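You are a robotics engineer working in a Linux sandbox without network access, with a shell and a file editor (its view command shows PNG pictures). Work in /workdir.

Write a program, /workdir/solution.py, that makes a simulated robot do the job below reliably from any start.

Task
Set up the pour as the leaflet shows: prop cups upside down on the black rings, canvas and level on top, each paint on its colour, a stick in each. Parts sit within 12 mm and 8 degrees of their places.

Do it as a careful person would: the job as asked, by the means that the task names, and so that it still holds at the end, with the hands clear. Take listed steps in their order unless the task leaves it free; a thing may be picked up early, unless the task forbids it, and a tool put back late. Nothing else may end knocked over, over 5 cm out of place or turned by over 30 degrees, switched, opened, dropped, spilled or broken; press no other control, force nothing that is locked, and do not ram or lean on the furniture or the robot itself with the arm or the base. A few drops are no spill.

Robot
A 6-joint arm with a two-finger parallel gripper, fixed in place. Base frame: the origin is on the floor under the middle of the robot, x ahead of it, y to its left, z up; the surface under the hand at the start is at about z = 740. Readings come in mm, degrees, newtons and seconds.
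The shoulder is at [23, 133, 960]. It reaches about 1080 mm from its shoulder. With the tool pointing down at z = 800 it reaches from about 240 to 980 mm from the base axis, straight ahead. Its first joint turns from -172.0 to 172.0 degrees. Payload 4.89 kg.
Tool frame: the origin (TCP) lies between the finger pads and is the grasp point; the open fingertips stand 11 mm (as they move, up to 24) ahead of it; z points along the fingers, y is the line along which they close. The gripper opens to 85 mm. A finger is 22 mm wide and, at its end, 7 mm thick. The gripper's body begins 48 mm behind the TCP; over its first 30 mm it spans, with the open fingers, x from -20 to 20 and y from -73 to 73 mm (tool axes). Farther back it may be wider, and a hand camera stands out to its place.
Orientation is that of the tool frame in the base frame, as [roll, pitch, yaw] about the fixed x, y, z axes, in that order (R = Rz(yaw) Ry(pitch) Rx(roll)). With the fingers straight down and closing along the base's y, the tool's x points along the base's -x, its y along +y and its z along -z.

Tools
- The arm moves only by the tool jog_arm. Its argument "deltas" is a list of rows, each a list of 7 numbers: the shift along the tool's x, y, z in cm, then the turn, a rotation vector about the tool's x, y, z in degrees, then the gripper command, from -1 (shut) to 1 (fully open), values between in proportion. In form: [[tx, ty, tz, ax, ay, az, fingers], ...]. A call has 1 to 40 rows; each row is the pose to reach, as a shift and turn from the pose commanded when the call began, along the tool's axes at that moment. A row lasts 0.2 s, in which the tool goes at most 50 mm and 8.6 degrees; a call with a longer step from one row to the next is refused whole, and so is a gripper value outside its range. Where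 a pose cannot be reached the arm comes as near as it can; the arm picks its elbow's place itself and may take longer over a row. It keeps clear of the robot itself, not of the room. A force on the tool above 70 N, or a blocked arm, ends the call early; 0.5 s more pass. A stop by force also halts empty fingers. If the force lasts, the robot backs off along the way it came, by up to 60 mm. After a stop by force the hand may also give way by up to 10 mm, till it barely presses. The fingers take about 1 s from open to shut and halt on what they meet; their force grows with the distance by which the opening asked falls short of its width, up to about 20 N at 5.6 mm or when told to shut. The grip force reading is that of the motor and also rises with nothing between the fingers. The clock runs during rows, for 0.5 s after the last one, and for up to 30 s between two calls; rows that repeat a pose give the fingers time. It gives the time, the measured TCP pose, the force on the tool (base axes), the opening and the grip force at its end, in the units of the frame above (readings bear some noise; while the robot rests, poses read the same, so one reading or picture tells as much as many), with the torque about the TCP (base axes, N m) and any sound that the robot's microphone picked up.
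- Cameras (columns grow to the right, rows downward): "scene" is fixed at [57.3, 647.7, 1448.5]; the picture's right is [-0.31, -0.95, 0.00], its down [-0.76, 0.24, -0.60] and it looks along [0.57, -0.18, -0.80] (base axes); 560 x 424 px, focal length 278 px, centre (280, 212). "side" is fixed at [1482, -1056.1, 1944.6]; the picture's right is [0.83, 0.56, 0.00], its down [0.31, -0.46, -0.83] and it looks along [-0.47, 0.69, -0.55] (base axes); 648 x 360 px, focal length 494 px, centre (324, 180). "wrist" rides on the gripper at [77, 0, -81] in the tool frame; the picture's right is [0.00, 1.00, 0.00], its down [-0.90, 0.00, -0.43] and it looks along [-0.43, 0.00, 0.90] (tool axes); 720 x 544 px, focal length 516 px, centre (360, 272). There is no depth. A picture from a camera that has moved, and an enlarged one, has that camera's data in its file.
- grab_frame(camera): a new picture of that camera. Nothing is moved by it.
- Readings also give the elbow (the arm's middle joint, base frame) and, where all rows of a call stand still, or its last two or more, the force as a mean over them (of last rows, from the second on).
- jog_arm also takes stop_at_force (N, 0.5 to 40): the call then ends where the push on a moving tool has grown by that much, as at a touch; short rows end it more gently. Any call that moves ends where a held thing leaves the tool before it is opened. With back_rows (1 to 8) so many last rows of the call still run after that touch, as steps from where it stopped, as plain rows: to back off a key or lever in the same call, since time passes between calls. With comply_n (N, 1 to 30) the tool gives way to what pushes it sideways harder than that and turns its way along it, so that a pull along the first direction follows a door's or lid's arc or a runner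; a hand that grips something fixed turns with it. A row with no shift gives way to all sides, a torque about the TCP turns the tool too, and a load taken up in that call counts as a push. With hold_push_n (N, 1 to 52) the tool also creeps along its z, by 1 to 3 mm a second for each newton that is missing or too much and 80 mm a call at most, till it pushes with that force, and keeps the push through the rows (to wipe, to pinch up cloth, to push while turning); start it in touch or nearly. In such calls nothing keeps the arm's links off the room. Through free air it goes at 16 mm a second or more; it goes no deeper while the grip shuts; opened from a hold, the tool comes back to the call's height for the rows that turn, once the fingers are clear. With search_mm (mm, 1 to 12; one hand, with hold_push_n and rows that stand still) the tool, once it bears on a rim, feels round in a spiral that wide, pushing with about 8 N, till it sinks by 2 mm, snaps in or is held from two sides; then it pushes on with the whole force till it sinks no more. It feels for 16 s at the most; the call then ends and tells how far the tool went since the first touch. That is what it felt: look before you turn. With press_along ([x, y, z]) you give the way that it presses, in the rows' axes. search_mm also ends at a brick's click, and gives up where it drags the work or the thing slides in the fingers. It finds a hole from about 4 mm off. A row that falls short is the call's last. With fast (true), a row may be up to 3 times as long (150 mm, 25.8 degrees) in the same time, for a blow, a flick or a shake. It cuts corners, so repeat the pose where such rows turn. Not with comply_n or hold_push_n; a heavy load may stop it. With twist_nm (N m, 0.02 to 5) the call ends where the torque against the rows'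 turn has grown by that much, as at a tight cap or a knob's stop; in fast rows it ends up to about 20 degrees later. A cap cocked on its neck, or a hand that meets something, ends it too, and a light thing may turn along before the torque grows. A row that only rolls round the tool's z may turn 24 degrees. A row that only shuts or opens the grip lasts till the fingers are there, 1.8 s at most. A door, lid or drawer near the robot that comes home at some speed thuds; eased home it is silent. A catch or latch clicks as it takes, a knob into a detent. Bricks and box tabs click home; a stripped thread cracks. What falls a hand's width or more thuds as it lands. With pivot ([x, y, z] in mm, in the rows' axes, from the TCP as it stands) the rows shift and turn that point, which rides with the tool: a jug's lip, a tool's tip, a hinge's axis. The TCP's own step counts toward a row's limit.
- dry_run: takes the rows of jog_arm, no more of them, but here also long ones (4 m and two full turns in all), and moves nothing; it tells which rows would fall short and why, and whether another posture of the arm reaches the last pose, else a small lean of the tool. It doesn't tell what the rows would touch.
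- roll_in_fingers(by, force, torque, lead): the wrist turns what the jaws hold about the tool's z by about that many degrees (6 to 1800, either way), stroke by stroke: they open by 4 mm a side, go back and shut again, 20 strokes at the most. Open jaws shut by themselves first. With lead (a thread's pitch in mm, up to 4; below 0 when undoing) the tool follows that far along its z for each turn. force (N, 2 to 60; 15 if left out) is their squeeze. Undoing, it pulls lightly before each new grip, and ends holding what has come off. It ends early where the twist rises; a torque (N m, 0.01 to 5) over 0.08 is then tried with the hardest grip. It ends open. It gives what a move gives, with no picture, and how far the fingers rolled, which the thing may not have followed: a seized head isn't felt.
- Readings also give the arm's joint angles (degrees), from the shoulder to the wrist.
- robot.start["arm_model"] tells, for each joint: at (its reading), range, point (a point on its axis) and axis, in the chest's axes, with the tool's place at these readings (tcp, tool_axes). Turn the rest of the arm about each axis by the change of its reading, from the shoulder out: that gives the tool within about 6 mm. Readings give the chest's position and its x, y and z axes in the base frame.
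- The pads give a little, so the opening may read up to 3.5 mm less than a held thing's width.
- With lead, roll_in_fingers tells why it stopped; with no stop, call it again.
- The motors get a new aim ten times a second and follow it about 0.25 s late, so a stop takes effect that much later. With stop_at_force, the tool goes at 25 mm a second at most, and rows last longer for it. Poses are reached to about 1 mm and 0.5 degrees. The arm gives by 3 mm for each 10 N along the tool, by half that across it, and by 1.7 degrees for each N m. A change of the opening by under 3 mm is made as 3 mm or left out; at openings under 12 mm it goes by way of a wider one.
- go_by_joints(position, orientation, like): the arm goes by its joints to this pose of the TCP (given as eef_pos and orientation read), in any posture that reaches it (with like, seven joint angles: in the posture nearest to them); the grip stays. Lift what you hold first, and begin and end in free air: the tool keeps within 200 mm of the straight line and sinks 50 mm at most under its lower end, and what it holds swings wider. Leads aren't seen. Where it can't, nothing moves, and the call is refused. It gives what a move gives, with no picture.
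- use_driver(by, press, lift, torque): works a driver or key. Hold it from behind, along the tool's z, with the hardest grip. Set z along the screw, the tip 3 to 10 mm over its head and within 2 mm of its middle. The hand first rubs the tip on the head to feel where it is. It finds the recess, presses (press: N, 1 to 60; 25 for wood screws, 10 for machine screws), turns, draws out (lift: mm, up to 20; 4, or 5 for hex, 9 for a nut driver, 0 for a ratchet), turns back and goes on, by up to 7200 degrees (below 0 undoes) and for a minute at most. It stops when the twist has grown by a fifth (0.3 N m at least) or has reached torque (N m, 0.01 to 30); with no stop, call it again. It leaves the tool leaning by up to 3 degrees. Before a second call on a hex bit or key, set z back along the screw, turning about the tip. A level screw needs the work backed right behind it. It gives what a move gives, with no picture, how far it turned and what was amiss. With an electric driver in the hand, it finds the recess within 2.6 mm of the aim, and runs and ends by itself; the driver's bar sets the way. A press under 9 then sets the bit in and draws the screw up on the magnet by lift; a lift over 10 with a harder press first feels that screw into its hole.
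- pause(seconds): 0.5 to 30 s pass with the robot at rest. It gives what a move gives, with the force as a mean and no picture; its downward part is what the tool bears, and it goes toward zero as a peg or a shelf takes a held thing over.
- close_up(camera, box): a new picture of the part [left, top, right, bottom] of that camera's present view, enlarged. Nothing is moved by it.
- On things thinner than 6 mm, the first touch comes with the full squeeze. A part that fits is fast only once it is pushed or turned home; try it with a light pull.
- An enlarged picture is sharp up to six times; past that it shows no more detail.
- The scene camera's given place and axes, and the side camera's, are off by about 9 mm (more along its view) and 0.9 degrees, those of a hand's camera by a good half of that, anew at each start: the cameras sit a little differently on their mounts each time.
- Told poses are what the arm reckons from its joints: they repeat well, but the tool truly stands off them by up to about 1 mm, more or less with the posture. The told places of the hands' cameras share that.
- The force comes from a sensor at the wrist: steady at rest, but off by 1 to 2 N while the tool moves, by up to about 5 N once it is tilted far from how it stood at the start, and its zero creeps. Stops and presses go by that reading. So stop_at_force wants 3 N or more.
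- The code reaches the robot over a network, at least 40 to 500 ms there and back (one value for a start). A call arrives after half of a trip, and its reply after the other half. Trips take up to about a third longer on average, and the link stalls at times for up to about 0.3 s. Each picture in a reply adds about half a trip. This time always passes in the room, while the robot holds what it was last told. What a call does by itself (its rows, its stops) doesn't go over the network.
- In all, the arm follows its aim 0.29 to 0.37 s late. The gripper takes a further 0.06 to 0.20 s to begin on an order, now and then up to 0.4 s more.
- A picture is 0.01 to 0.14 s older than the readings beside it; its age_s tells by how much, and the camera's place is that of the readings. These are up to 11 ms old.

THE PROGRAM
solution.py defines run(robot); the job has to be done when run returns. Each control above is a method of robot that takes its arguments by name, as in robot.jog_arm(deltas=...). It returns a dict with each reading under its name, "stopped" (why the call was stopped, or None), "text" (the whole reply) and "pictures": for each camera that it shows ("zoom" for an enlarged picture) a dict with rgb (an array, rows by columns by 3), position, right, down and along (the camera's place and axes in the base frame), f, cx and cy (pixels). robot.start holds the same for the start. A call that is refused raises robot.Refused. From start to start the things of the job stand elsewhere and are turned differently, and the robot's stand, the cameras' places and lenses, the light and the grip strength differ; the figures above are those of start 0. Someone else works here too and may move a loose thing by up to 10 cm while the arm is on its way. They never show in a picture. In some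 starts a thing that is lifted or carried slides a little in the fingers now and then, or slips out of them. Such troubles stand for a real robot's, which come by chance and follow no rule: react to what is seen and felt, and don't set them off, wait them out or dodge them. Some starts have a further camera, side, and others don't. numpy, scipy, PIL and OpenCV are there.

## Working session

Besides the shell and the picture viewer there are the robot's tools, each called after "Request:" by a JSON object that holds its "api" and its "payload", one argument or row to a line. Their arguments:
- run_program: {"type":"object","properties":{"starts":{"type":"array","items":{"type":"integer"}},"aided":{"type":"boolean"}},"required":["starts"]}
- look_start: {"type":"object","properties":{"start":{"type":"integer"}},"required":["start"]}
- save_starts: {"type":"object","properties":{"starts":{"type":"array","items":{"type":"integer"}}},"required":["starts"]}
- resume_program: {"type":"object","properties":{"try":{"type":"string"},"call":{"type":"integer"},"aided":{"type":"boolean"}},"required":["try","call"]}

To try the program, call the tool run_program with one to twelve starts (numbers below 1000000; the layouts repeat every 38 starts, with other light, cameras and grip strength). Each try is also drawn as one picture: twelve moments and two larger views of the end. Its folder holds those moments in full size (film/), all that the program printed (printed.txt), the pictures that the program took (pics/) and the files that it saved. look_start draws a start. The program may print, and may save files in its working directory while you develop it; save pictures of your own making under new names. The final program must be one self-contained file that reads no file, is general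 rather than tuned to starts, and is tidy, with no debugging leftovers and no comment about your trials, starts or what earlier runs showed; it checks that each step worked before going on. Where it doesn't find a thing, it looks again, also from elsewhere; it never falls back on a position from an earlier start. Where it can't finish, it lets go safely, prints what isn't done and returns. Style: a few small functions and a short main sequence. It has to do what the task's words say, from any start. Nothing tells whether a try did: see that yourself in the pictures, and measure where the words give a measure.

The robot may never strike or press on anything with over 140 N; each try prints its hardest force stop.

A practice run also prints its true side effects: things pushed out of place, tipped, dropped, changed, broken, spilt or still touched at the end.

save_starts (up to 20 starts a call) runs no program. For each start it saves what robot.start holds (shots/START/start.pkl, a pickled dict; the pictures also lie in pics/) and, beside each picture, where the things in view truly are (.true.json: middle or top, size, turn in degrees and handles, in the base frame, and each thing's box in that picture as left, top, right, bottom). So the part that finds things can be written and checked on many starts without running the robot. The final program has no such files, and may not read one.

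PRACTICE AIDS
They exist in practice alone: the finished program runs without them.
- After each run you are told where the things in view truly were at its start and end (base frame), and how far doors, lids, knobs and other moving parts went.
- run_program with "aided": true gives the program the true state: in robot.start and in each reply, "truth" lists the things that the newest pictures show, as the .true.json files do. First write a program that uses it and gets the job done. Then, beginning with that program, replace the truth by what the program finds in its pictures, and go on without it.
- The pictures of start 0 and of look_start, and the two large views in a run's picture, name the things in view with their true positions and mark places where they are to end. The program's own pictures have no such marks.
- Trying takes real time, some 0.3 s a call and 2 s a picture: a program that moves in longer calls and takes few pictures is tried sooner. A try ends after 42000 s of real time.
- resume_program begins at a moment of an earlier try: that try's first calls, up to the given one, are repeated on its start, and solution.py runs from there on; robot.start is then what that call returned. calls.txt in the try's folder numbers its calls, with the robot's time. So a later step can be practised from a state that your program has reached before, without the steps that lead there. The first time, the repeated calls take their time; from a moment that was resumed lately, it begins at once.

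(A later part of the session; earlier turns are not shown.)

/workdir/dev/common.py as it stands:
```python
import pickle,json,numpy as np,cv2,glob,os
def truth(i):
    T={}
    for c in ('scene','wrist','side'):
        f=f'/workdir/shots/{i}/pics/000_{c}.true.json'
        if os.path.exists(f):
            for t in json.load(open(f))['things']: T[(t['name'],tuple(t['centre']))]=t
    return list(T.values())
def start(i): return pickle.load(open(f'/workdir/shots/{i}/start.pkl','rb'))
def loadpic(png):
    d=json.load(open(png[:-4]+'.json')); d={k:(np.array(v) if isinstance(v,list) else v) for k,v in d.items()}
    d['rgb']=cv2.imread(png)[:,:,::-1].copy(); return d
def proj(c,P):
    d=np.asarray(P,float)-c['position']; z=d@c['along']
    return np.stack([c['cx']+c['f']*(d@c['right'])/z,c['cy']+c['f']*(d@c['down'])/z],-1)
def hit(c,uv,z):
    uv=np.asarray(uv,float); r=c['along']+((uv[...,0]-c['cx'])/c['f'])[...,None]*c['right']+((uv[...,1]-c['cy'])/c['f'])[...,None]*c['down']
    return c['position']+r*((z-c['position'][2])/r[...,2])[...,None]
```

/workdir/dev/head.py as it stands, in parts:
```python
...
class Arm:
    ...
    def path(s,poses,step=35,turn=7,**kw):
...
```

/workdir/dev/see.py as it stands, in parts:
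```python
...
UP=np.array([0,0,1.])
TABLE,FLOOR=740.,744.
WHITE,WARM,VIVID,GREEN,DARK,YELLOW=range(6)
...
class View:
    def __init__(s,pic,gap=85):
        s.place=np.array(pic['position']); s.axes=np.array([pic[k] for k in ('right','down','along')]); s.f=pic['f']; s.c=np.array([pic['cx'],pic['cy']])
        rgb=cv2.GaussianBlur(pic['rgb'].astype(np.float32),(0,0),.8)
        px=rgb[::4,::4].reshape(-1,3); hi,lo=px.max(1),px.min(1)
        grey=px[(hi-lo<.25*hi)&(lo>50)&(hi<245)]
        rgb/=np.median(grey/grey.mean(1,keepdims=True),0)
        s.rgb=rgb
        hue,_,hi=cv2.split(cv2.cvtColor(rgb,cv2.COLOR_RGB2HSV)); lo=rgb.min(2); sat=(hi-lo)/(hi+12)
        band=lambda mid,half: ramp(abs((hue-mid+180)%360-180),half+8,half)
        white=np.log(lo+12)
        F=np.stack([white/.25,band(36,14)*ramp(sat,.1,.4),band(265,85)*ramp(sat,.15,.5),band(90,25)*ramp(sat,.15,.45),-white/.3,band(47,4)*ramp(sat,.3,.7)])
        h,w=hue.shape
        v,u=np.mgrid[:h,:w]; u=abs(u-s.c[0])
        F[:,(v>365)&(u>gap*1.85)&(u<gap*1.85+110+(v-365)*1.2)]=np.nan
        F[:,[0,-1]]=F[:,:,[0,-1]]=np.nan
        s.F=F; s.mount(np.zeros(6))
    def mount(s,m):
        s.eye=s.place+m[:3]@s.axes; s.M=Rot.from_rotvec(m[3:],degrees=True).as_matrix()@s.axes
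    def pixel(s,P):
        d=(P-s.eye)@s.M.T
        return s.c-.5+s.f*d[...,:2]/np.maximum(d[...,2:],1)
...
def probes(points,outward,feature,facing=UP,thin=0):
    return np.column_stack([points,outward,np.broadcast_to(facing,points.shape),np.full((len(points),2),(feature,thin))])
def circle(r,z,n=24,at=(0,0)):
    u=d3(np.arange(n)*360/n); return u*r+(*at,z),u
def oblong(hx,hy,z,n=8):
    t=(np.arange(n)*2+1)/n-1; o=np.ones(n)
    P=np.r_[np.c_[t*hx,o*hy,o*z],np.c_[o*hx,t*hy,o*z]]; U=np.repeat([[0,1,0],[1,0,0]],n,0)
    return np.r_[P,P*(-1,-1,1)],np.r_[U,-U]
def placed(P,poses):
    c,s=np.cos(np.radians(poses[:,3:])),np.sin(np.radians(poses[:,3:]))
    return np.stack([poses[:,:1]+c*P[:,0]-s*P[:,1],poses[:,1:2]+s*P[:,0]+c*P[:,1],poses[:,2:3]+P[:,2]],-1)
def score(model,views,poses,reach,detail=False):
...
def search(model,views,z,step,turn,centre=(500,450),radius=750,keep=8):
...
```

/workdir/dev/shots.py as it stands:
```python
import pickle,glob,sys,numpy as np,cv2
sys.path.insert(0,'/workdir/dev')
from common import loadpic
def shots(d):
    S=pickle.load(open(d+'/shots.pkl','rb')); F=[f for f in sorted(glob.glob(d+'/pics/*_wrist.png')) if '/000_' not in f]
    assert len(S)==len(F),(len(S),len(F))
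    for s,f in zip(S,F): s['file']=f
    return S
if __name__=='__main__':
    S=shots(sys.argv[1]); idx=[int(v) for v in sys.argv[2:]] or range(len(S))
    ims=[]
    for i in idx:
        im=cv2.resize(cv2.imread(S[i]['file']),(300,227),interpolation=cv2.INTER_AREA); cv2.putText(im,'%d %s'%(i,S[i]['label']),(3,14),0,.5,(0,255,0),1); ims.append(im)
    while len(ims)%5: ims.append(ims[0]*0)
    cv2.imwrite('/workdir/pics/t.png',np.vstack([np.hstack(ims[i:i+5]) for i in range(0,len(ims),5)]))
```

```bash
cd /workdir; sed -i 's/RINGS=.*; SPOTS=.*/RINGS=[(-127,-57),(-127,57),(-293,57),(-293,-57)]; SPOTS=[(-40,-52),(-40,52),(40,-52),(40,52)]/' dev/see.py; cat > dev/data.py <<'E'
import sys; sys.path.insert(0,'/workdir/dev')
from see import *
from common import loadpic,truth
from shots import shots
import glob,pickle,time
np.set_printoptions(precision=1,suppress=True,linewidth=200)
MOUNT=pickle.load(open('/workdir/dev/mounts.pkl','rb'))
DIRS=sorted(MOUNT)
def view(d,s):
    v=View(loadpic(s['file']),s['gap']); v.mount(MOUNT[d]); return v
E
cat > dev/t2.py <<'E'
from data import *
def scan(name,tests,idx):
    acc={k:0 for k in tests}
    for d in DIRS:
        S=shots(d)
        for i,s in enumerate(S):
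            if not idx(i,s): continue
            T=[t for t in s['truth'] if name in t['name'] and abs(t['centre'][2]-768)<1.5 and t['tilt']%180<3]
            if not T: continue
            v=view(d,s); poses=np.array([[*t['centre'][:2],TABLE,0] for t in T])
            for k,(f,R,Z) in tests.items():
                acc[k]=acc[k]+np.array([[score(f(r,z),[v],poses,.8).sum() for z in Z] for r in R])
    for k,(f,R,Z) in tests.items():
        a=acc[k]; print(name,k,[(float(Z[j]),float(R[a[:,j].argmax()]),int(a[:,j].max())) for j in range(len(Z))])
def wall(r,z,sign,feat,slope):
    P,U=circle(r,z); return probes(P,(UP+U*slope)*sign,feat,U-UP*slope)
R=np.arange(16,30,.5)
scan('prop',dict(top=(lambda r,z:probes(*circle(r,z),WHITE),R,np.arange(54,59.)),up=(lambda r,z:wall(r,z,1,WARM,-.15),R,np.arange(38,50.)),low=(lambda r,z:wall(r,z,-1,WARM,-.15),R,np.arange(6,16.))),lambda i,s:i<9)
def paint(r,z):
    P,U=circle(r,z); return probes(P,U+UP,DARK,-U+.15*UP)
scan('banded',dict(rim=(lambda r,z:probes(*circle(r,z),WHITE),R,np.arange(54,59.)),inner=(lambda r,z:probes(*circle(r,z),DARK,circle(r,z)[1]),R,np.arange(54,59.)),up=(lambda r,z:wall(r,z,1,VIVID,.15),R,np.arange(38,50.)),low=(lambda r,z:wall(r,z,-1,VIVID,.15),R,np.arange(6,16.)),paint=(paint,R,np.arange(30,46.))),lambda i,s:i<3 or (s['label']=='cup' and i>22))
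E
python dev/t2.py
```

```text
prop top [(54.0, 20.5, 31), (55.0, 19.5, 36), (56.0, 19.5, 39), (57.0, 19.0, 37), (58.0, 19.0, 31)]
prop up [(38.0, 16.0, 14), (39.0, 16.0, 15), (40.0, 16.0, 17), (41.0, 17.5, 19), (42.0, 18.5, 20), (43.0, 19.0, 21), (44.0, 19.5, 22), (45.0, 20.5, 23), (46.0, 21.5, 22), (47.0, 22.0, 20), (48.0, 23.0, 18), (49.0, 24.0, 16)]
prop low [(6.0, 22.5, 20), (7.0, 23.0, 22), (8.0, 23.5, 23), (9.0, 24.5, 26), (10.0, 25.0, 27), (11.0, 26.0, 28), (12.0, 26.5, 28), (13.0, 27.0, 25), (14.0, 28.0, 22), (15.0, 29.0, 20)]
banded rim [(54.0, 29.5, 31), (55.0, 29.5, 34), (56.0, 29.5, 31), (57.0, 29.5, 20), (58.0, 29.5, 11)]
banded inner [(54.0, 25.0, 48), (55.0, 25.5, 49), (56.0, 26.0, 49), (57.0, 26.0, 47), (58.0, 26.5, 45)]
banded up [(38.0, 22.5, 6), (39.0, 23.0, 7), (40.0, 23.5, 8), (41.0, 24.0, 7), (42.0, 24.5, 8), (43.0, 25.5, 9), (44.0, 26.0, 8), (45.0, 26.5, 8), (46.0, 27.5, 8), (47.0, 28.0, 7), (48.0, 29.0, 6), (49.0, 29.5, 5)]
banded low [(6.0, 17.0, 7), (7.0, 18.0, 7), (8.0, 18.5, 8), (9.0, 19.0, 8), (10.0, 19.5, 8), (11.0, 20.0, 8), (12.0, 20.5, 8), (13.0, 22.0, 7), (14.0, 22.5, 7), (15.0, 23.0, 5)]
banded paint [(30.0, 29.0, 28), (31.0, 29.5, 31), (32.0, 29.5, 33), (33.0, 28.5, 35), (34.0, 28.5, 36), (35.0, 27.5, 37), (36.0, 26.5, 39), (37.0, 26.0, 41), (38.0, 25.5, 45), (39.0, 25.0, 48), (40.0, 24.5, 51), (41.0, 24.5, 54), (42.0, 24.0, 55), (43.0, 23.5, 56), (44.0, 23.0, 55), (45.0, 22.5, 52)]
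```

```bash
cd /workdir; cat >> dev/see.py <<'E'
def wall(r,z,up,feature,slope):
    P,U=circle(r,z); return probes(P,(UP+U*slope)*up,feature,U-UP*slope)
def box(hx,hy,z0,z1,feature,n=8):
    (P,U),(Q,_)=oblong(hx,hy,z1,n),oblong(hx,hy,z0,n)
    return np.r_[probes(P,U,feature,-U),probes(Q,U,feature,U)]
def stick(foot,axis,across,lo=70):
    t=np.linspace(lo,106,6)[:,None]; P=foot+axis*t
    return np.r_[probes(P+5*across,across+0*t,WARM),probes(P-5*across,-across+0*t,WARM),probes(foot+axis*114+across*np.c_[[-1.5,-.5,.5,1.5]],axis+0*t[:4],WARM)]
X,Y=np.eye(3)[:2]
PROP=np.r_[wall(20.7,45,1,WARM,-.15),wall(26,11.2,-1,WARM,-.15),probes(*circle(19.3,56),WHITE,-circle(1,0)[1])]
P,U=circle(23.7,42.5)
PAINT=np.r_[probes(P,U+UP,DARK,.15*UP-U),probes(*circle(26,56),DARK,U),probes(*circle(29,55),WHITE),wall(26,44.8,1,VIVID,.15)]
LEVEL=np.r_[box(50,9,0,28,YELLOW),probes(*oblong(15,6,28,5),GREEN)]
CANVAS=box(101.5,76,0,17,WHITE,11)
SLOTS=(-58.5,-19.5,19.5,58.5)
HOLDER=np.vstack([box(85,13,0,36,WARM)[:32],box(85,25,0,6,WARM)[32:]]+[stick(np.array([a,0,6]),UP,X) for a in SLOTS])
t=np.linspace(0,1,12)[:,None]; slope=np.array([0,96,265])/282; n=np.cross(X,slope)
LEAFLET=np.r_[probes(X*(t*400-200)-Y*96,-slope+0*t,WHITE,n),probes(X*210-Y*96+slope*t*150,X+0*t,WHITE,n),probes(-X*210-Y*96+slope*t*150,-X+0*t,WHITE,n)]
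E
cat >> dev/data.py <<'E'
def draw(v,items,scale=1):
    im=cv2.resize(np.clip(v.rgb,0,255).astype(np.uint8)[:,:,::-1],None,fx=scale,fy=scale,interpolation=cv2.INTER_CUBIC).copy()
    for m,pose in items:
        pose=np.array(pose,float)[None]; P=placed(m[:,:3],pose)[0]; N=placed(m[:,6:9],pose*(0,0,0,1))[0]
        for uv,ok in zip(v.pixel(P),np.einsum('ij,ij->i',N,v.eye-P)>0):
            if ok and abs(uv).max()<2000: cv2.circle(im,tuple(((uv+.5)*scale).astype(int)),1,(0,255,0),-1)
    return im
def tile(ims,cols,out='/workdir/pics/t.png'):
    while len(ims)%cols: ims.append(ims[0]*0)
    cv2.imwrite(out,np.vstack([np.hstack(ims[i:i+cols]) for i in range(0,len(ims),cols)]))
E
python - <<'E'
import sys; sys.path.insert(0,'/workdir/dev')
from data import *
d='runs/018_start39'; S=shots(d); T=truth(1); g=lambda n:[t for t in T if n in t['name']]
h=g('holder')[0]; l=g('level')[0]
print(h,[t for s in S for t in s['truth'] if 'leaflet' in t['name']][:1])
lf=[t for s in S for t in s['truth'] if 'leaflet' in t['name']]
it=[(HOLDER,[*h['centre'][:2],740,h['yaw']]),(LEVEL,[*l['centre'][:2],740,l['yaw']])]+[(LEAFLET,[*t['centre'][:2],740,t['yaw']]) for t in lf[:1]]
tile([draw(view(d,S[i]),it) for i in (41,42,43,26,29,22)],3)
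E
```

```text
Traceback (most recent call last):
  File "<stdin>", line 4, in <module>
IndexError: list index out of range
```

View /workdir/pics/t.png

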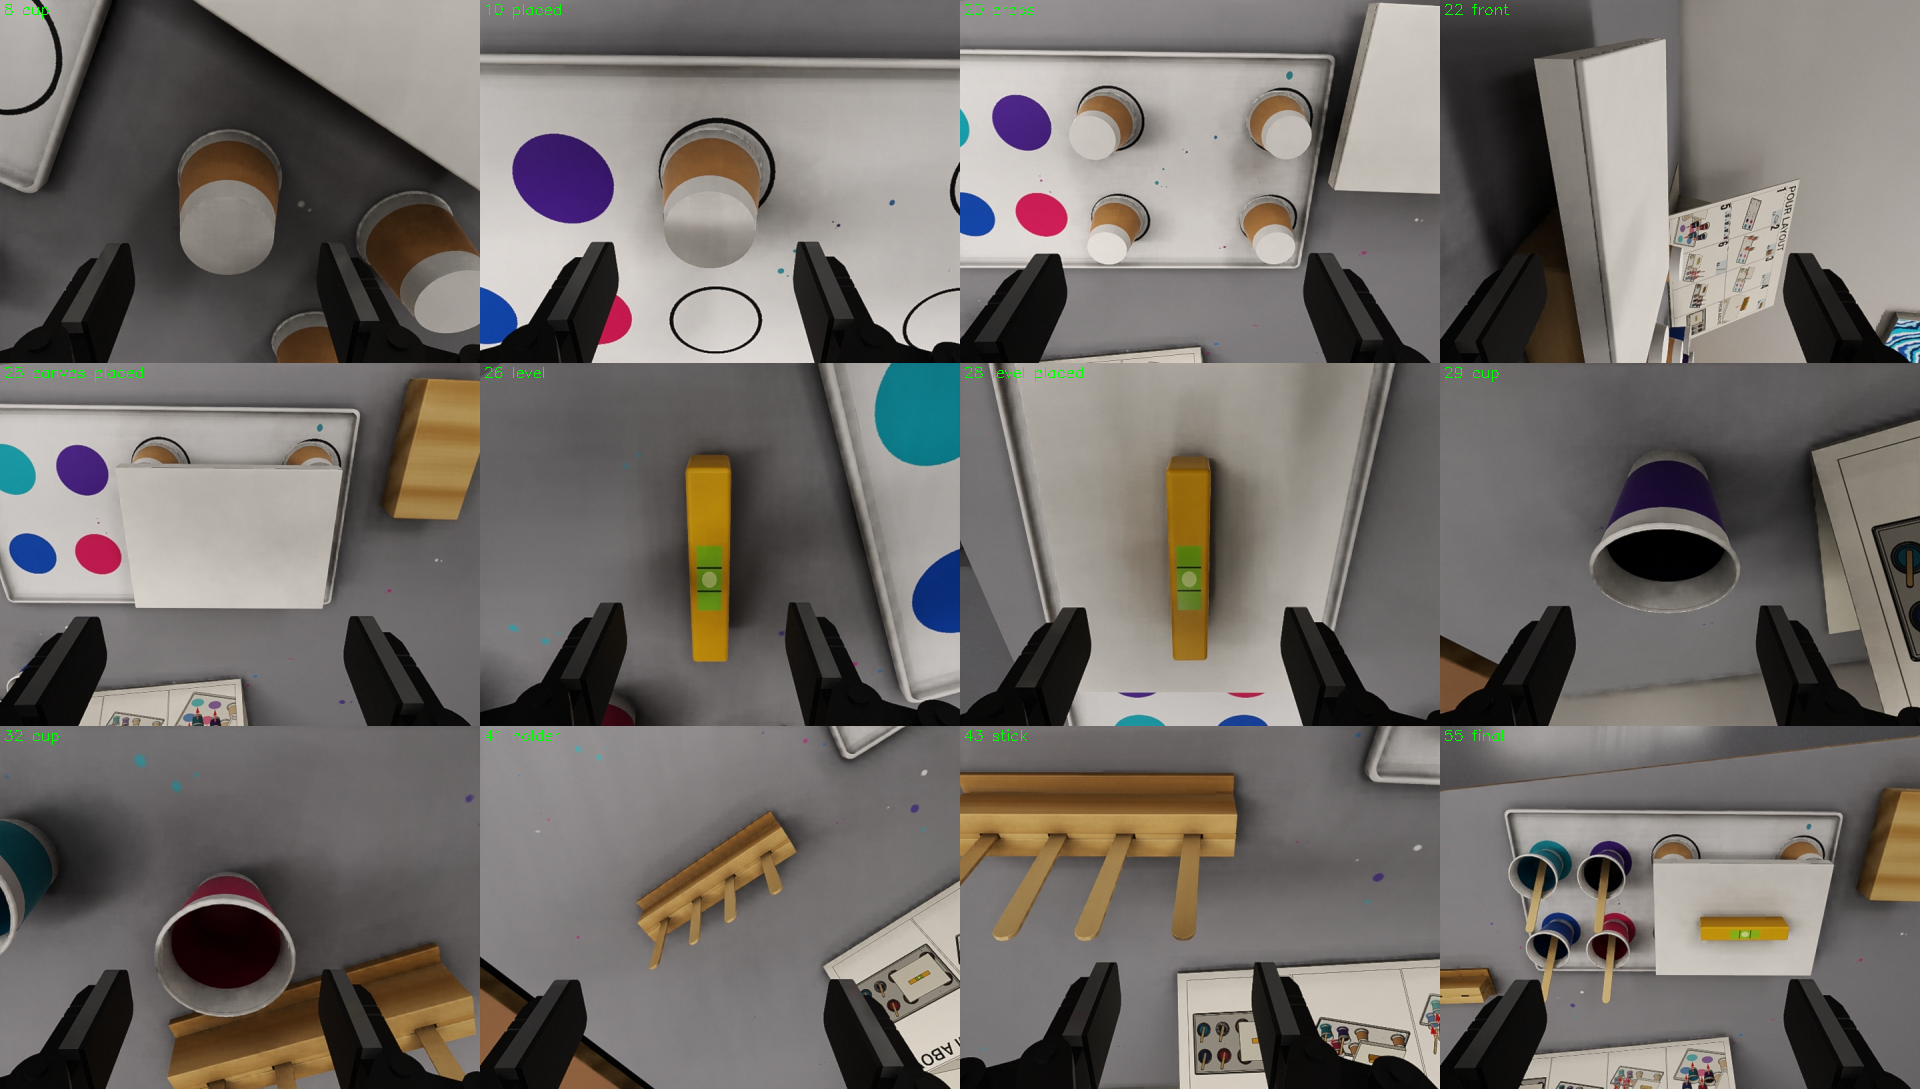

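```bash
cd /workdir; cat >> dev/data.py <<'E'
def first(d,name):
    S=shots(d)
    for T in [truth(int(d.split('start')[1])%38)]+[s['truth'] for s in S]:
        t=[t for t in T if name in t['name']]
        if t: return t[0]
E
python - <<'E'
import sys; sys.path.insert(0,'/workdir/dev')
from data import *
for d in DIRS: print(d,[(first(d,n) or {}).get('centre') for n in ('holder','leaflet','level','stir')])
d='runs/018_start54'; S=shots(d); print([(i,s['label']) for i,s in enumerate(S) if s['label'] in('holder','stick','level')])
h,l,lf=first(d,'holder'),first(d,'level'),first(d,'leaflet'); print(lf)
it=[(HOLDER,[*h['centre'][:2],740,h['yaw']]),(LEVEL,[*l['centre'][:2],740,l['yaw']]),(LEAFLET,[*lf['centre'][:2],740,lf['yaw']])]
tile([draw(view(d,S[i]),it) for i in (1,2,41,42,43,26)],3)
E
```

```text
runs/018_start38 [[806.0, 240.0, 758.0], [774.0, 627.0, 873.0], [652.0, 511.0, 754.0], [765.0, 282.0, 803.0]]
runs/018_start39 [[819.0, 353.0, 758.0], [833.0, 710.0, 873.0], [630.0, 315.0, 754.0], [781.0, 397.0, 803.0]]
runs/018_start45 [[886.0, 314.0, 758.0], [880.0, 675.0, 873.0], [640.0, 661.0, 754.0], [841.0, 350.0, 803.0]]
runs/018_start46 [[710.0, 386.0, 758.0], [653.0, 740.0, 873.0], [456.0, 650.0, 754.0], [663.0, 421.0, 803.0]]
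runs/018_start51 [[735.0, 241.0, 758.0], [708.0, 654.0, 873.0], [815.0, 306.0, 754.0], [694.0, 282.0, 803.0]]
runs/018_start54 [[709.0, 320.0, 758.0], [617.0, 729.0, 873.0], [727.0, 431.0, 754.0], [663.0, 357.0, 803.0]]
runs/018_start58 [[778.0, 351.0, 758.0], [801.0, 721.0, 873.0], [638.0, 638.0, 754.0], [739.0, 394.0, 803.0]]
runs/018_start66 [[894.0, 270.0, 758.0], [898.0, 604.0, 873.0], [752.0, 492.0, 754.0], [937.0, 230.0, 803.0]]
runs/018_start69 [[754.0, 350.0, 758.0], [652.0, 832.0, 873.0], [815.0, 540.0, 754.0], [742.0, 364.0, 803.0]]
runs/018_start71 [[860.0, 336.0, 758.0], [802.0, 792.0, 873.0], [857.0, 455.0, 754.0], [829.0, 386.0, 803.0]]
[(26, 'level'), (41, 'holder'), (42, 'holder'), (43, 'stick'), (46, 'stick'), (49, 'stick'), (52, 'stick')]
{'name': 'leaflet', 'centre': [617.0, 729.0, 873.0], 'size': [420.0, 193.0, 265.0], 'yaw': -40.0, 'tilt': 0, 'foot_top_z': [740.0, 1005.0]}
```

View /workdir/pics/t.png

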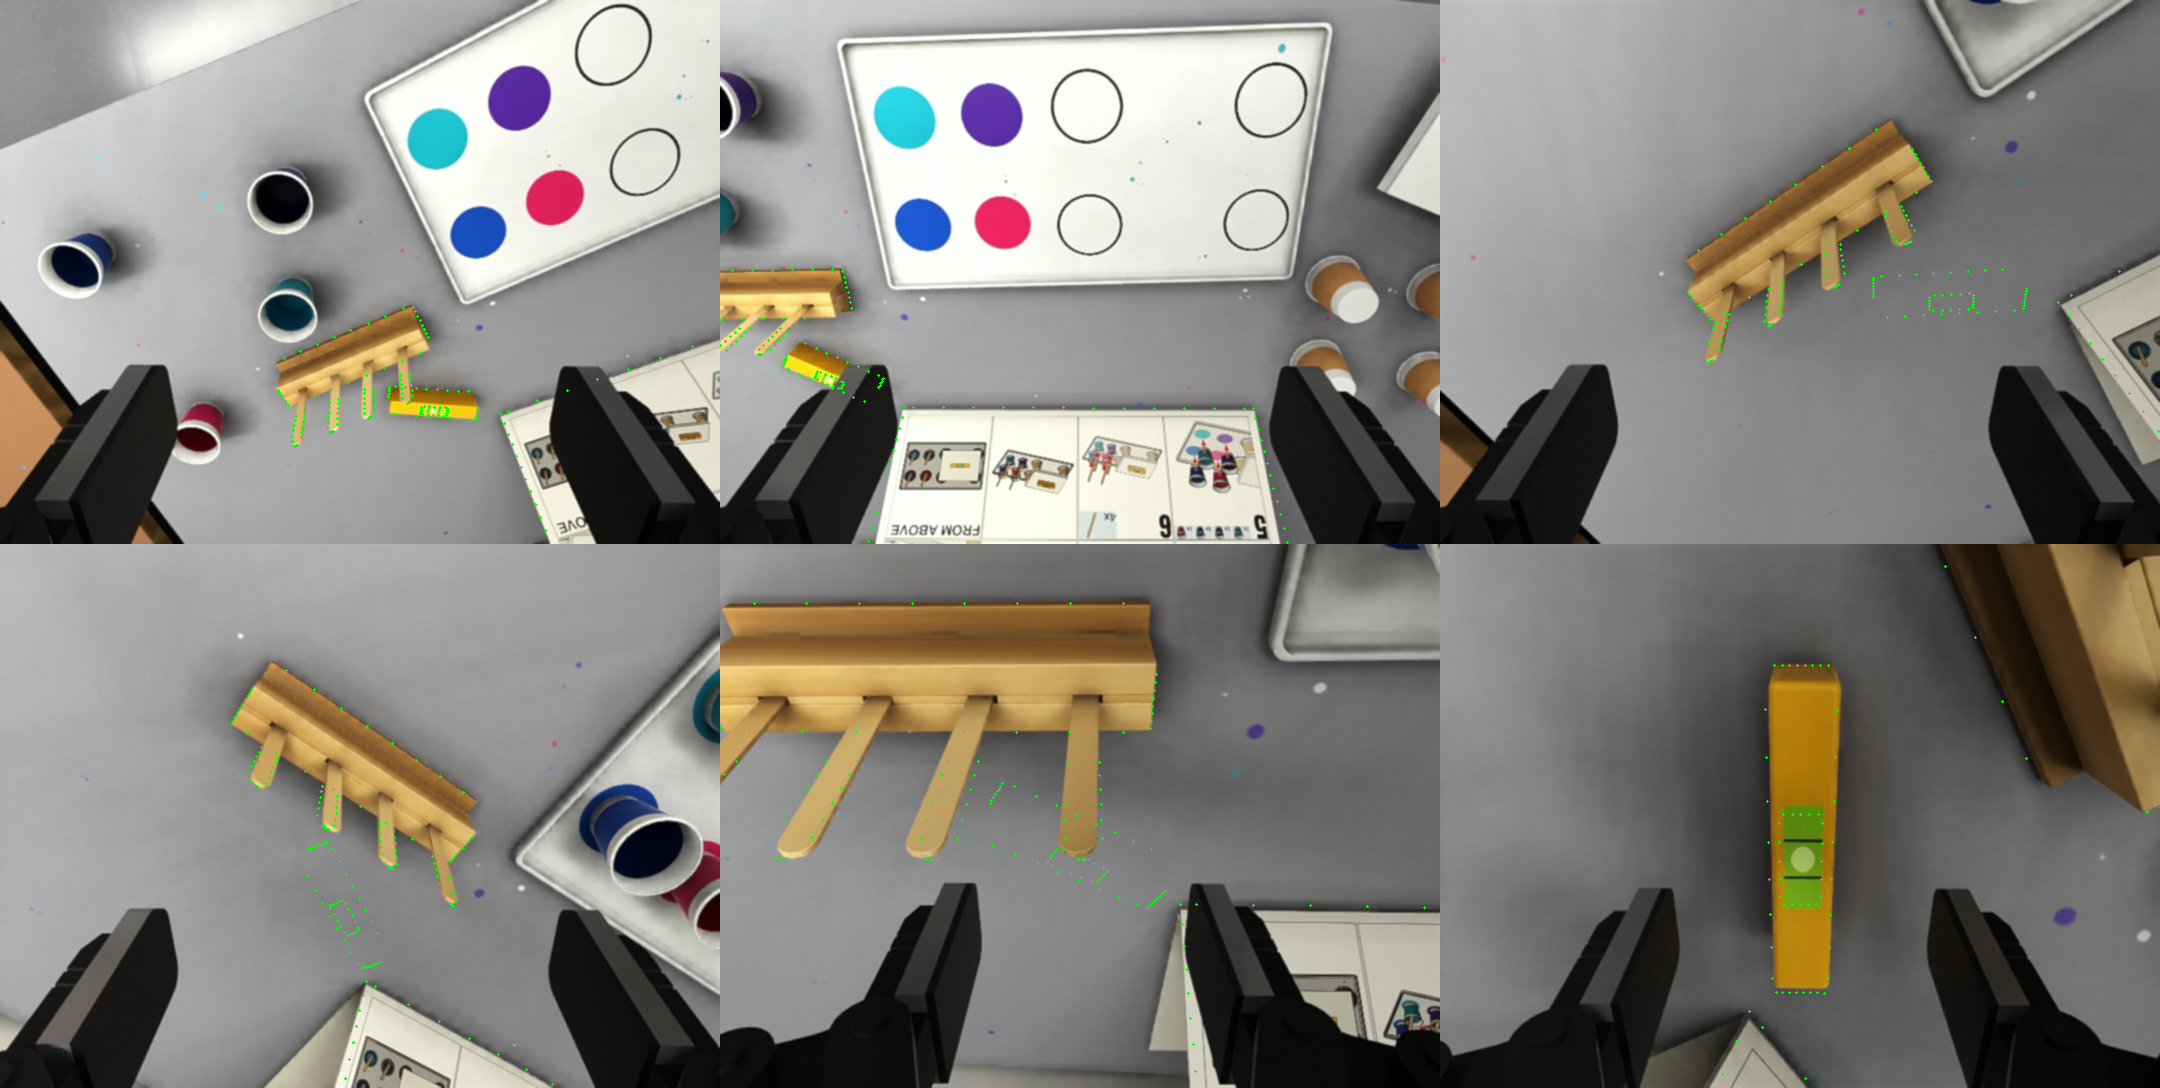

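```bash
cd /workdir; python - <<'E'
s=open('dev/see.py').read()
s=s.replace("F[:,(v>365)&(u>gap*1.85)&(u<gap*1.85+110+(v-365)*1.2)]=np.nan","F[:,(v>335)&(u>35+gap*1.55+np.maximum(v-440,0)*.4)&(u<v+gap*1.55-230)]=np.nan")
s=s.replace("oblong(15,6,28,5)","oblong(16,5.5,28,5)").replace("SLOTS=(-58.5,-19.5,19.5,58.5)","SLOTS=(-59,-19.7,19.7,59)")
open('dev/see.py','w').write(s)
E
cat > dev/t3.py <<'E'
from data import *
for d in DIRS:
    S=shots(d); V=[view(d,s) for s in S[:7]]; T={(t['name'],tuple(t['centre'])):t for t in truth(int(d[-2:])%38)+[t for s in S[:7] for t in s['truth']]}.values()
    print(d)
    for name,m,z,step,turn,keep in (('prop',PROP,740,6,0,7),('banded',PAINT,740,6,0,7),('level',LEVEL,740,8,180,3),('blank',CANVAS,780,14,180,4),('holder',HOLDER,740,10,180,3),('leaflet',LEAFLET,740,24,360,5)):
        t0=time.time(); f=search(m,V,z,step,turn,keep=keep,radius=750)
        tt=[t for t in T if name in t['name']] or [first(d,name)]
        def err(p):
            t=min(tt,key=lambda t:np.hypot(*(p[:2]-t['centre'][:2]))); return '%.0f'%np.hypot(*(p[:2]-t['centre'][:2]))+('/%.0f'%((p[3]-t['yaw']+90)%180-90) if turn else '')
        print('  %-8s %.1fs'%(name,time.time()-t0),'  '.join('%.2f:%s'%(s,err(p)) for p,s in f))
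E
python dev/t3.py
```

```text
runs/018_start38
  prop     0.6s 0.65:2  0.61:2  0.59:2  0.55:2  0.17:901  0.16:342  0.15:321
  banded   0.5s 0.64:2  0.62:3  0.59:3  0.59:3  0.20:123  0.13:324  0.10:139
  level    5.1s 0.57:3/1  0.45:1/2  0.11:59/72
  blank    2.2s 0.81:2/0  0.55:37/-90  0.45:35/-90  0.26:448/88
  holder   2.8s 0.53:2/0  0.53:2/-0  0.17:30/-28
  leaflet  1.3s 0.19:539/35  0.19:542/-22  0.16:544/44  0.16:548/-26  0.16:552/-36
runs/018_start39
  prop     0.4s 0.69:5  0.59:4  0.51:4  0.50:5  0.22:75  0.16:19  0.13:270
  banded   0.5s 0.71:4  0.67:4  0.55:4  0.16:45  0.12:267  0.08:21  0.07:166
  level    4.2s 0.56:4/-0  0.12:57/-88  0.11:21/68
  blank    1.9s 0.76:4/0  0.46:40/-90  0.30:37/-90  0.16:700/-25
  holder   2.4s 0.55:3/0  0.39:38/0  0.27:77/-8
  leaflet  1.2s 0.14:897/-79  0.13:885/-72  0.12:885/-72  0.12:884/-71  0.11:870/-63
runs/018_start45
  prop     0.4s 0.64:2  0.59:1  0.57:2  0.56:2  0.17:904  0.15:238  0.14:245
  banded   0.4s 0.73:2  0.65:3  0.61:2  0.20:147  0.15:455  0.14:111  0.11:153
  level    4.2s 0.58:3/-0  0.29:1/13  0.06:56/82
  blank    1.8s 0.80:2/0  0.34:35/88  0.29:577/-0  0.25:487/-89
  holder   2.4s 0.58:2/1  0.18:76/-2  0.13:65/-72
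  leaflet  1.1s 0.19:536/44  0.12:884/89  0.12:881/-88  0.11:864/-79  0.10:871/-83
runs/018_start46
  prop     0.3s 0.74:1  0.72:2  0.60:2  0.56:2  0.22:431  0.17:122  0.15:106
  banded   0.3s 0.18:411  0.17:460  0.16:567  0.16:577  0.12:495  0.07:597  0.07:336
  level    2.9s 0.63:2/-1  0.12:54/-77  0.11:46/86
  blank    1.3s 0.82:1/-0  0.29:587/-73  0.28:562/-72  0.25:582/-73
  holder   1.6s 0.60:2/-0  0.11:495/71  0.11:569/-77
  leaflet  0.8s 0.28:548/-17  0.20:775/-48  0.20:769/-46  0.20:767/-45  0.19:772/-46
runs/018_start51
  prop     0.4s 0.67:1  0.65:1  0.63:1  0.59:2  0.17:657  0.17:683  0.12:639
  banded   0.4s 0.68:1  0.62:1  0.62:1  0.14:665  0.14:570  0.13:353  0.11:565
  level    3.7s 0.45:2/-1  0.15:22/0  0.06:10/33
  blank    1.8s 0.80:1/-0  0.80:1/-0  0.50:37/90  0.15:564/74
  holder   2.2s 0.59:2/0  0.34:39/-0  0.06:74/20
  leaflet  1.1s 0.50:598/42  0.27:602/-8  0.26:605/-7  0.13:743/-50  0.09:412/-8
runs/018_start54
  prop     0.4s 0.71:0  0.64:0  0.63:1  0.59:1  0.15:526  0.14:550  0.12:523
  banded   0.4s 0.75:2  0.73:1  0.71:2  0.62:2  0.16:389  0.15:592  0.09:605
  level    4.2s 0.38:1/-1  0.07:15/13  0.06:41/-33
  blank    1.9s 0.74:2/-0  0.74:2/-0  0.37:570/-69  0.37:519/-68
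  holder   2.4s 0.58:0/1  0.39:38/0  0.30:39/1
  leaflet  1.2s 0.50:602/-17  0.17:497/-27  0.16:566/32  0.12:550/-24  0.11:528/-23
runs/018_start58
  prop     0.4s 0.67:1  0.67:1  0.65:2  0.15:267  0.15:278  0.11:265  0.08:925
  banded   0.4s 0.79:2  0.65:0  0.63:1  0.52:1  0.21:110  0.14:636  0.14:187
  level    3.9s 0.54:1/-0  0.09:29/-44  0.07:74/59
  blank    1.8s 0.78:1/0  0.49:35/-90  0.24:546/-27  0.23:812/27
  holder   2.3s 0.56:1/0  0.36:38/-0  0.30:77/-1
  leaflet  1.1s 0.25:648/-23  0.15:883/-72  0.15:869/-65  0.14:891/-72  0.14:857/-56
runs/018_start66
  prop     0.4s 0.63:2  0.62:2  0.58:2  0.55:3  0.17:337  0.14:318  0.13:300
  banded   0.4s 0.76:2  0.66:1  0.63:1  0.62:1  0.17:46  0.16:237  0.15:543
  level    4.1s 0.65:1/-0  0.65:1/-0  0.06:66/69
  blank    1.8s 0.81:1/-0  0.81:1/-0  0.40:533/-89  0.29:578/2
  holder   2.3s 0.58:2/1  0.17:52/-49  0.15:68/-73
  leaflet  1.1s 0.54:668/17  0.13:500/-46  0.12:846/-80  0.11:844/-76  0.11:453/-17
runs/018_start69
  prop     0.4s 0.68:1  0.65:1  0.61:1  0.57:1  0.16:579  0.13:586  0.12:130
  banded   0.4s 0.82:1  0.77:1  0.70:1  0.19:58  0.14:276  0.13:390  0.05:26
  level    4.1s 0.45:1/0  0.44:1/0  0.10:25/36
  blank    1.9s 0.77:0/-0  0.44:36/90  0.17:721/85  0.17:589/4
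  holder   2.4s 0.54:1/1  0.35:36/-0  0.30:38/0
  leaflet  1.1s 0.42:535/-1  0.42:535/-1  0.18:926/-74  0.17:956/-89  0.16:935/-84
runs/018_start71
  prop     0.5s 0.65:2  0.63:2  0.49:1  0.47:2  0.16:576  0.15:529  0.10:550
  banded   0.5s 0.75:1  0.74:1  0.73:1  0.62:0  0.19:125  0.15:462  0.14:175
  level    4.4s 0.40:1/1  0.39:1/1  0.11:80/79
  blank    1.9s 0.78:1/-0  0.55:36/-90  0.39:1101/-0  0.21:528/87
  holder   2.7s 0.52:2/1  0.38:2/-3  0.29:37/1
  leaflet  1.4s 0.14:949/-73  0.12:942/-68  0.12:934/-63  0.12:922/-56  0.11:940/-69
```

```bash
cd /workdir; cat > dev/t4.py <<'E'
from data import *
for d in DIRS:
    S=shots(d); out=[]
    for i,s in enumerate(S):
        if s['label'] in('cup','placed','level','level placed','canvas','canvas placed'):
            v=view(d,s); p=s['target']
            if 'canvas' in s['label']: m,z,turn,n=CANVAS,(800 if 'placed' in s['label'] else 780),180,'blank'
            elif 'level' in s['label']: m,z,turn,n=LEVEL,(817 if 'placed' in s['label'] else 740),180,'level'
            elif i<22: m,z,turn,n=PROP,(744 if 'placed' in s['label'] else 740),0,'prop'
            else: m,z,turn,n=PAINT,(744 if 'placed' in s['label'] else 740),0,'banded'
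            T=[t for t in s['truth'] if n in t['name']]
            pose,sc=search(m,[v],z,4,turn,p[:2],25,2)[0]
            if not T: out.append('%s %.2f ?'%(n[:2],sc)); continue
            t=min(T,key=lambda t:np.hypot(*(p[:2]-t['centre'][:2])))
            e=s['R'].T@np.r_[pose[:2]-t['centre'][:2],0]
            out.append('%s%s %.2f (%.0f,%.0f%s)'%(n[:2],'+'*('placed' in s['label']),sc,e[0],e[1],',%.0f'%((pose[3]-t['yaw']+90)%180-90) if turn else ''))
    print(d[-2:],' '.join(out))
E
python dev/t4.py
```

```text
38 bl 0.57 (0,-2,0) pr 0.60 (0,-2) pr+ 0.08 (22,1) pr 0.59 (1,-2) pr+ 0.37 (0,-2) pr 0.60 (1,-2) pr+ 0.38 (-0,-2) pr 0.61 (0,-2) pr+ 0.12 (-9,13) bl 0.66 (-0,-2,0) bl+ 0.47 (-0,-2,1) le 0.61 (3,-1,-1) le+ 0.64 (2,-1,-0) ba 0.57 (0,-2) ba+ 0.55 (3,-2) ba 0.53 (1,-2) ba+ 0.63 (2,-1) ba 0.57 (-0,-2) ba+ 0.56 (3,-1) ba 0.54 (0,-2) ba+ 0.22 (91,-30)
39 bl 0.56 (4,-2,0) pr 0.59 (4,0) pr+ 0.07 (27,2) pr 0.60 (4,-0) pr+ 0.36 (4,-0) pr 0.59 (5,-0) pr+ 0.12 (7,12) pr 0.44 (4,0) pr+ 0.31 (3,-1) bl 0.64 (4,-1,-0) bl+ 0.45 (3,-0,-1) le 0.51 (5,-1,0) le+ 0.47 (0,-1,0) ba 0.54 (4,-1) ba+ 0.49 (3,1) ba 0.64 (3,-1) ba+ 0.65 (3,2) ba 0.60 (4,-1) ba+ 0.59 (4,1) ba 0.61 (4,-1) ba+ 0.64 (4,1)
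45 bl 0.66 (3,-0,0) pr 0.61 (2,-0) pr 0.21 ? pr 0.60 ? pr 0.38 ? pr 0.64 ? pr+ 0.44 (1,-1) pr 0.58 (2,0) pr+ 0.09 (-12,-20) bl 0.67 (1,-0,0) bl+ 0.44 (2,0,-1) le 0.40 (3,2,-0) le+ 0.57 (1,1,0) ba 0.53 (2,-1) ba+ 0.55 (2,1) ba 0.57 (2,-1) ba+ 0.55 (1,1) ba 0.45 (1,-1) ba+ 0.13 (54,-16) ba 0.45 (1,-1) ba+ 0.59 (2,0)
46 bl 0.56 (-0,-0,-0) pr 0.62 (-1,0) pr+ 0.18 (-0,-0) pr 0.63 (-0,-0) pr+ 0.27 (-87,-8) pr 0.63 (-1,-1) pr+ 0.23 (4,7) pr 0.60 (-0,-1) pr+ 0.16 (93,2) bl 0.59 (-1,0,0) bl+ 0.28 (-71,-239,15) le 0.49 (-1,-1,-0) le+ 0.12 (21,-2,-8) ba 0.50 (-1,-0) ba+ 0.45 (-0,-0) ba 0.51 (-0,-1) ba+ 0.45 (-1,-1) ba 0.46 (-1,-1) ba+ 0.51 (0,-0) ba 0.44 (-1,-2) ba+ 0.60 (0,-0)
51 bl 0.66 (1,0,-0) pr 0.62 (-0,-0) pr+ 0.50 (0,-1) pr 0.62 (0,-1) pr+ 0.39 (-0,-1) pr 0.61 (0,-1) pr+ 0.44 (-0,-0) pr 0.63 (0,-0) pr+ 0.57 (1,-0) bl 0.67 (1,-1,-0) bl+ 0.42 (0,-1,0) le 0.48 (0,-1,0) le+ 0.56 (-1,0,-0) ba 0.52 (0,-1) ba+ 0.56 (-0,-2) ba 0.49 (-0,-2) ba+ 0.53 (-0,-2) ba 0.48 (-0,-1) ba+ 0.48 (-1,-1) ba 0.52 (0,-2) ba+ 0.47 (0,-1)
54 bl 0.66 (1,-1,-0) pr 0.61 (1,-0) pr 0.24 ? pr 0.61 ? pr+ 0.44 (1,-0) pr 0.60 (1,-0) pr+ 0.45 (2,-0) pr 0.62 (1,-0) pr+ 0.14 (-24,14) bl 0.66 (1,-0,-0) bl+ 0.31 (18,-343,21) le 0.46 (2,1,-0) le+ 0.14 (23,3,5) ba 0.50 (1,-1) ba+ 0.42 (2,1) ba 0.48 (1,-2) ba+ 0.49 (1,1) ba 0.58 (1,-1) ba+ 0.49 (1,1) ba 0.54 (1,-1) ba+ 0.51 (1,-0)
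58 bl 0.58 (-1,1,0) pr 0.62 (-1,-0) pr+ 0.10 (20,2) pr 0.63 (-1,-0) pr 0.35 ? pr 0.63 ? pr+ 0.13 (-5,8) pr 0.04 (-10,-32) pr 0.52 (-1,-0) pr+ 0.38 (-1,0) bl 0.65 (-0,0,0) bl+ 0.36 (-66,-266,17) le 0.49 (-0,1,0) le+ 0.13 (22,0,3) ba 0.58 (-1,0) ba+ 0.48 (-0,-0) ba 0.52 (-1,1) ba+ 0.53 (-1,-1) ba 0.55 (-1,1) ba+ 0.53 (-1,-0) ba 0.52 (-1,0) ba+ 0.54 (-0,0)
66 bl 0.61 (0,1,-0) pr 0.63 (-1,1) pr+ 0.50 (-0,1) pr 0.61 (-1,2) pr+ 0.15 (8,1) pr 0.64 (-1,1) pr+ 0.15 (6,1) pr 0.62 (-1,1) pr+ 0.42 (-1,1) bl 0.67 (-0,2,-0) bl+ 0.47 (-0,2,-0) le 0.49 (1,-0,-0) le+ 0.53 (2,0,-0) ba 0.49 (-0,0) ba+ 0.49 (0,0) ba 0.49 (-1,0) ba+ 0.27 (8,-1) ba 0.21 (-13,-6) ba+ 0.49 (-0,1) ba 0.08 (-45,-1) ba 0.22 (11,4) ba+ 0.08 (-5,13)
69 bl 0.61 (0,1,-0) pr 0.60 (0,1) pr+ 0.10 (-14,19) pr 0.60 (-0,1) pr 0.39 ? pr 0.64 ? pr+ 0.32 (0,1) pr 0.55 (-0,1) pr+ 0.12 (-6,14) bl 0.66 (0,1,-0) bl+ 0.41 (0,1,-0) le 0.57 (1,1,0) le+ 0.62 (-1,1,-0) ba 0.22 (-7,-0) ba+ 0.49 (-0,1) ba 0.61 (0,1) ba+ 0.59 (0,1) ba 0.47 (0,1) ba+ 0.41 (0,1) ba 0.48 (0,1) ba+ 0.56 (-0,1)
71 bl 0.67 (-1,-1,-0) pr 0.60 (-0,-1) pr+ 0.11 (7,-1) pr 0.60 (-1,-1) pr+ 0.48 (-1,-1) pr 0.59 (-1,-1) pr+ 0.49 (-1,-0) pr 0.04 ? pr 0.15 ? bl 0.67 ? bl 0.39 ? le 0.51 ? le 0.50 ? ba 0.54 ? ba 0.50 ? ba 0.50 ? ba 0.55 ? ba 0.50 ? ba 0.53 ? ba 0.48 ? ba 0.54 ?
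```

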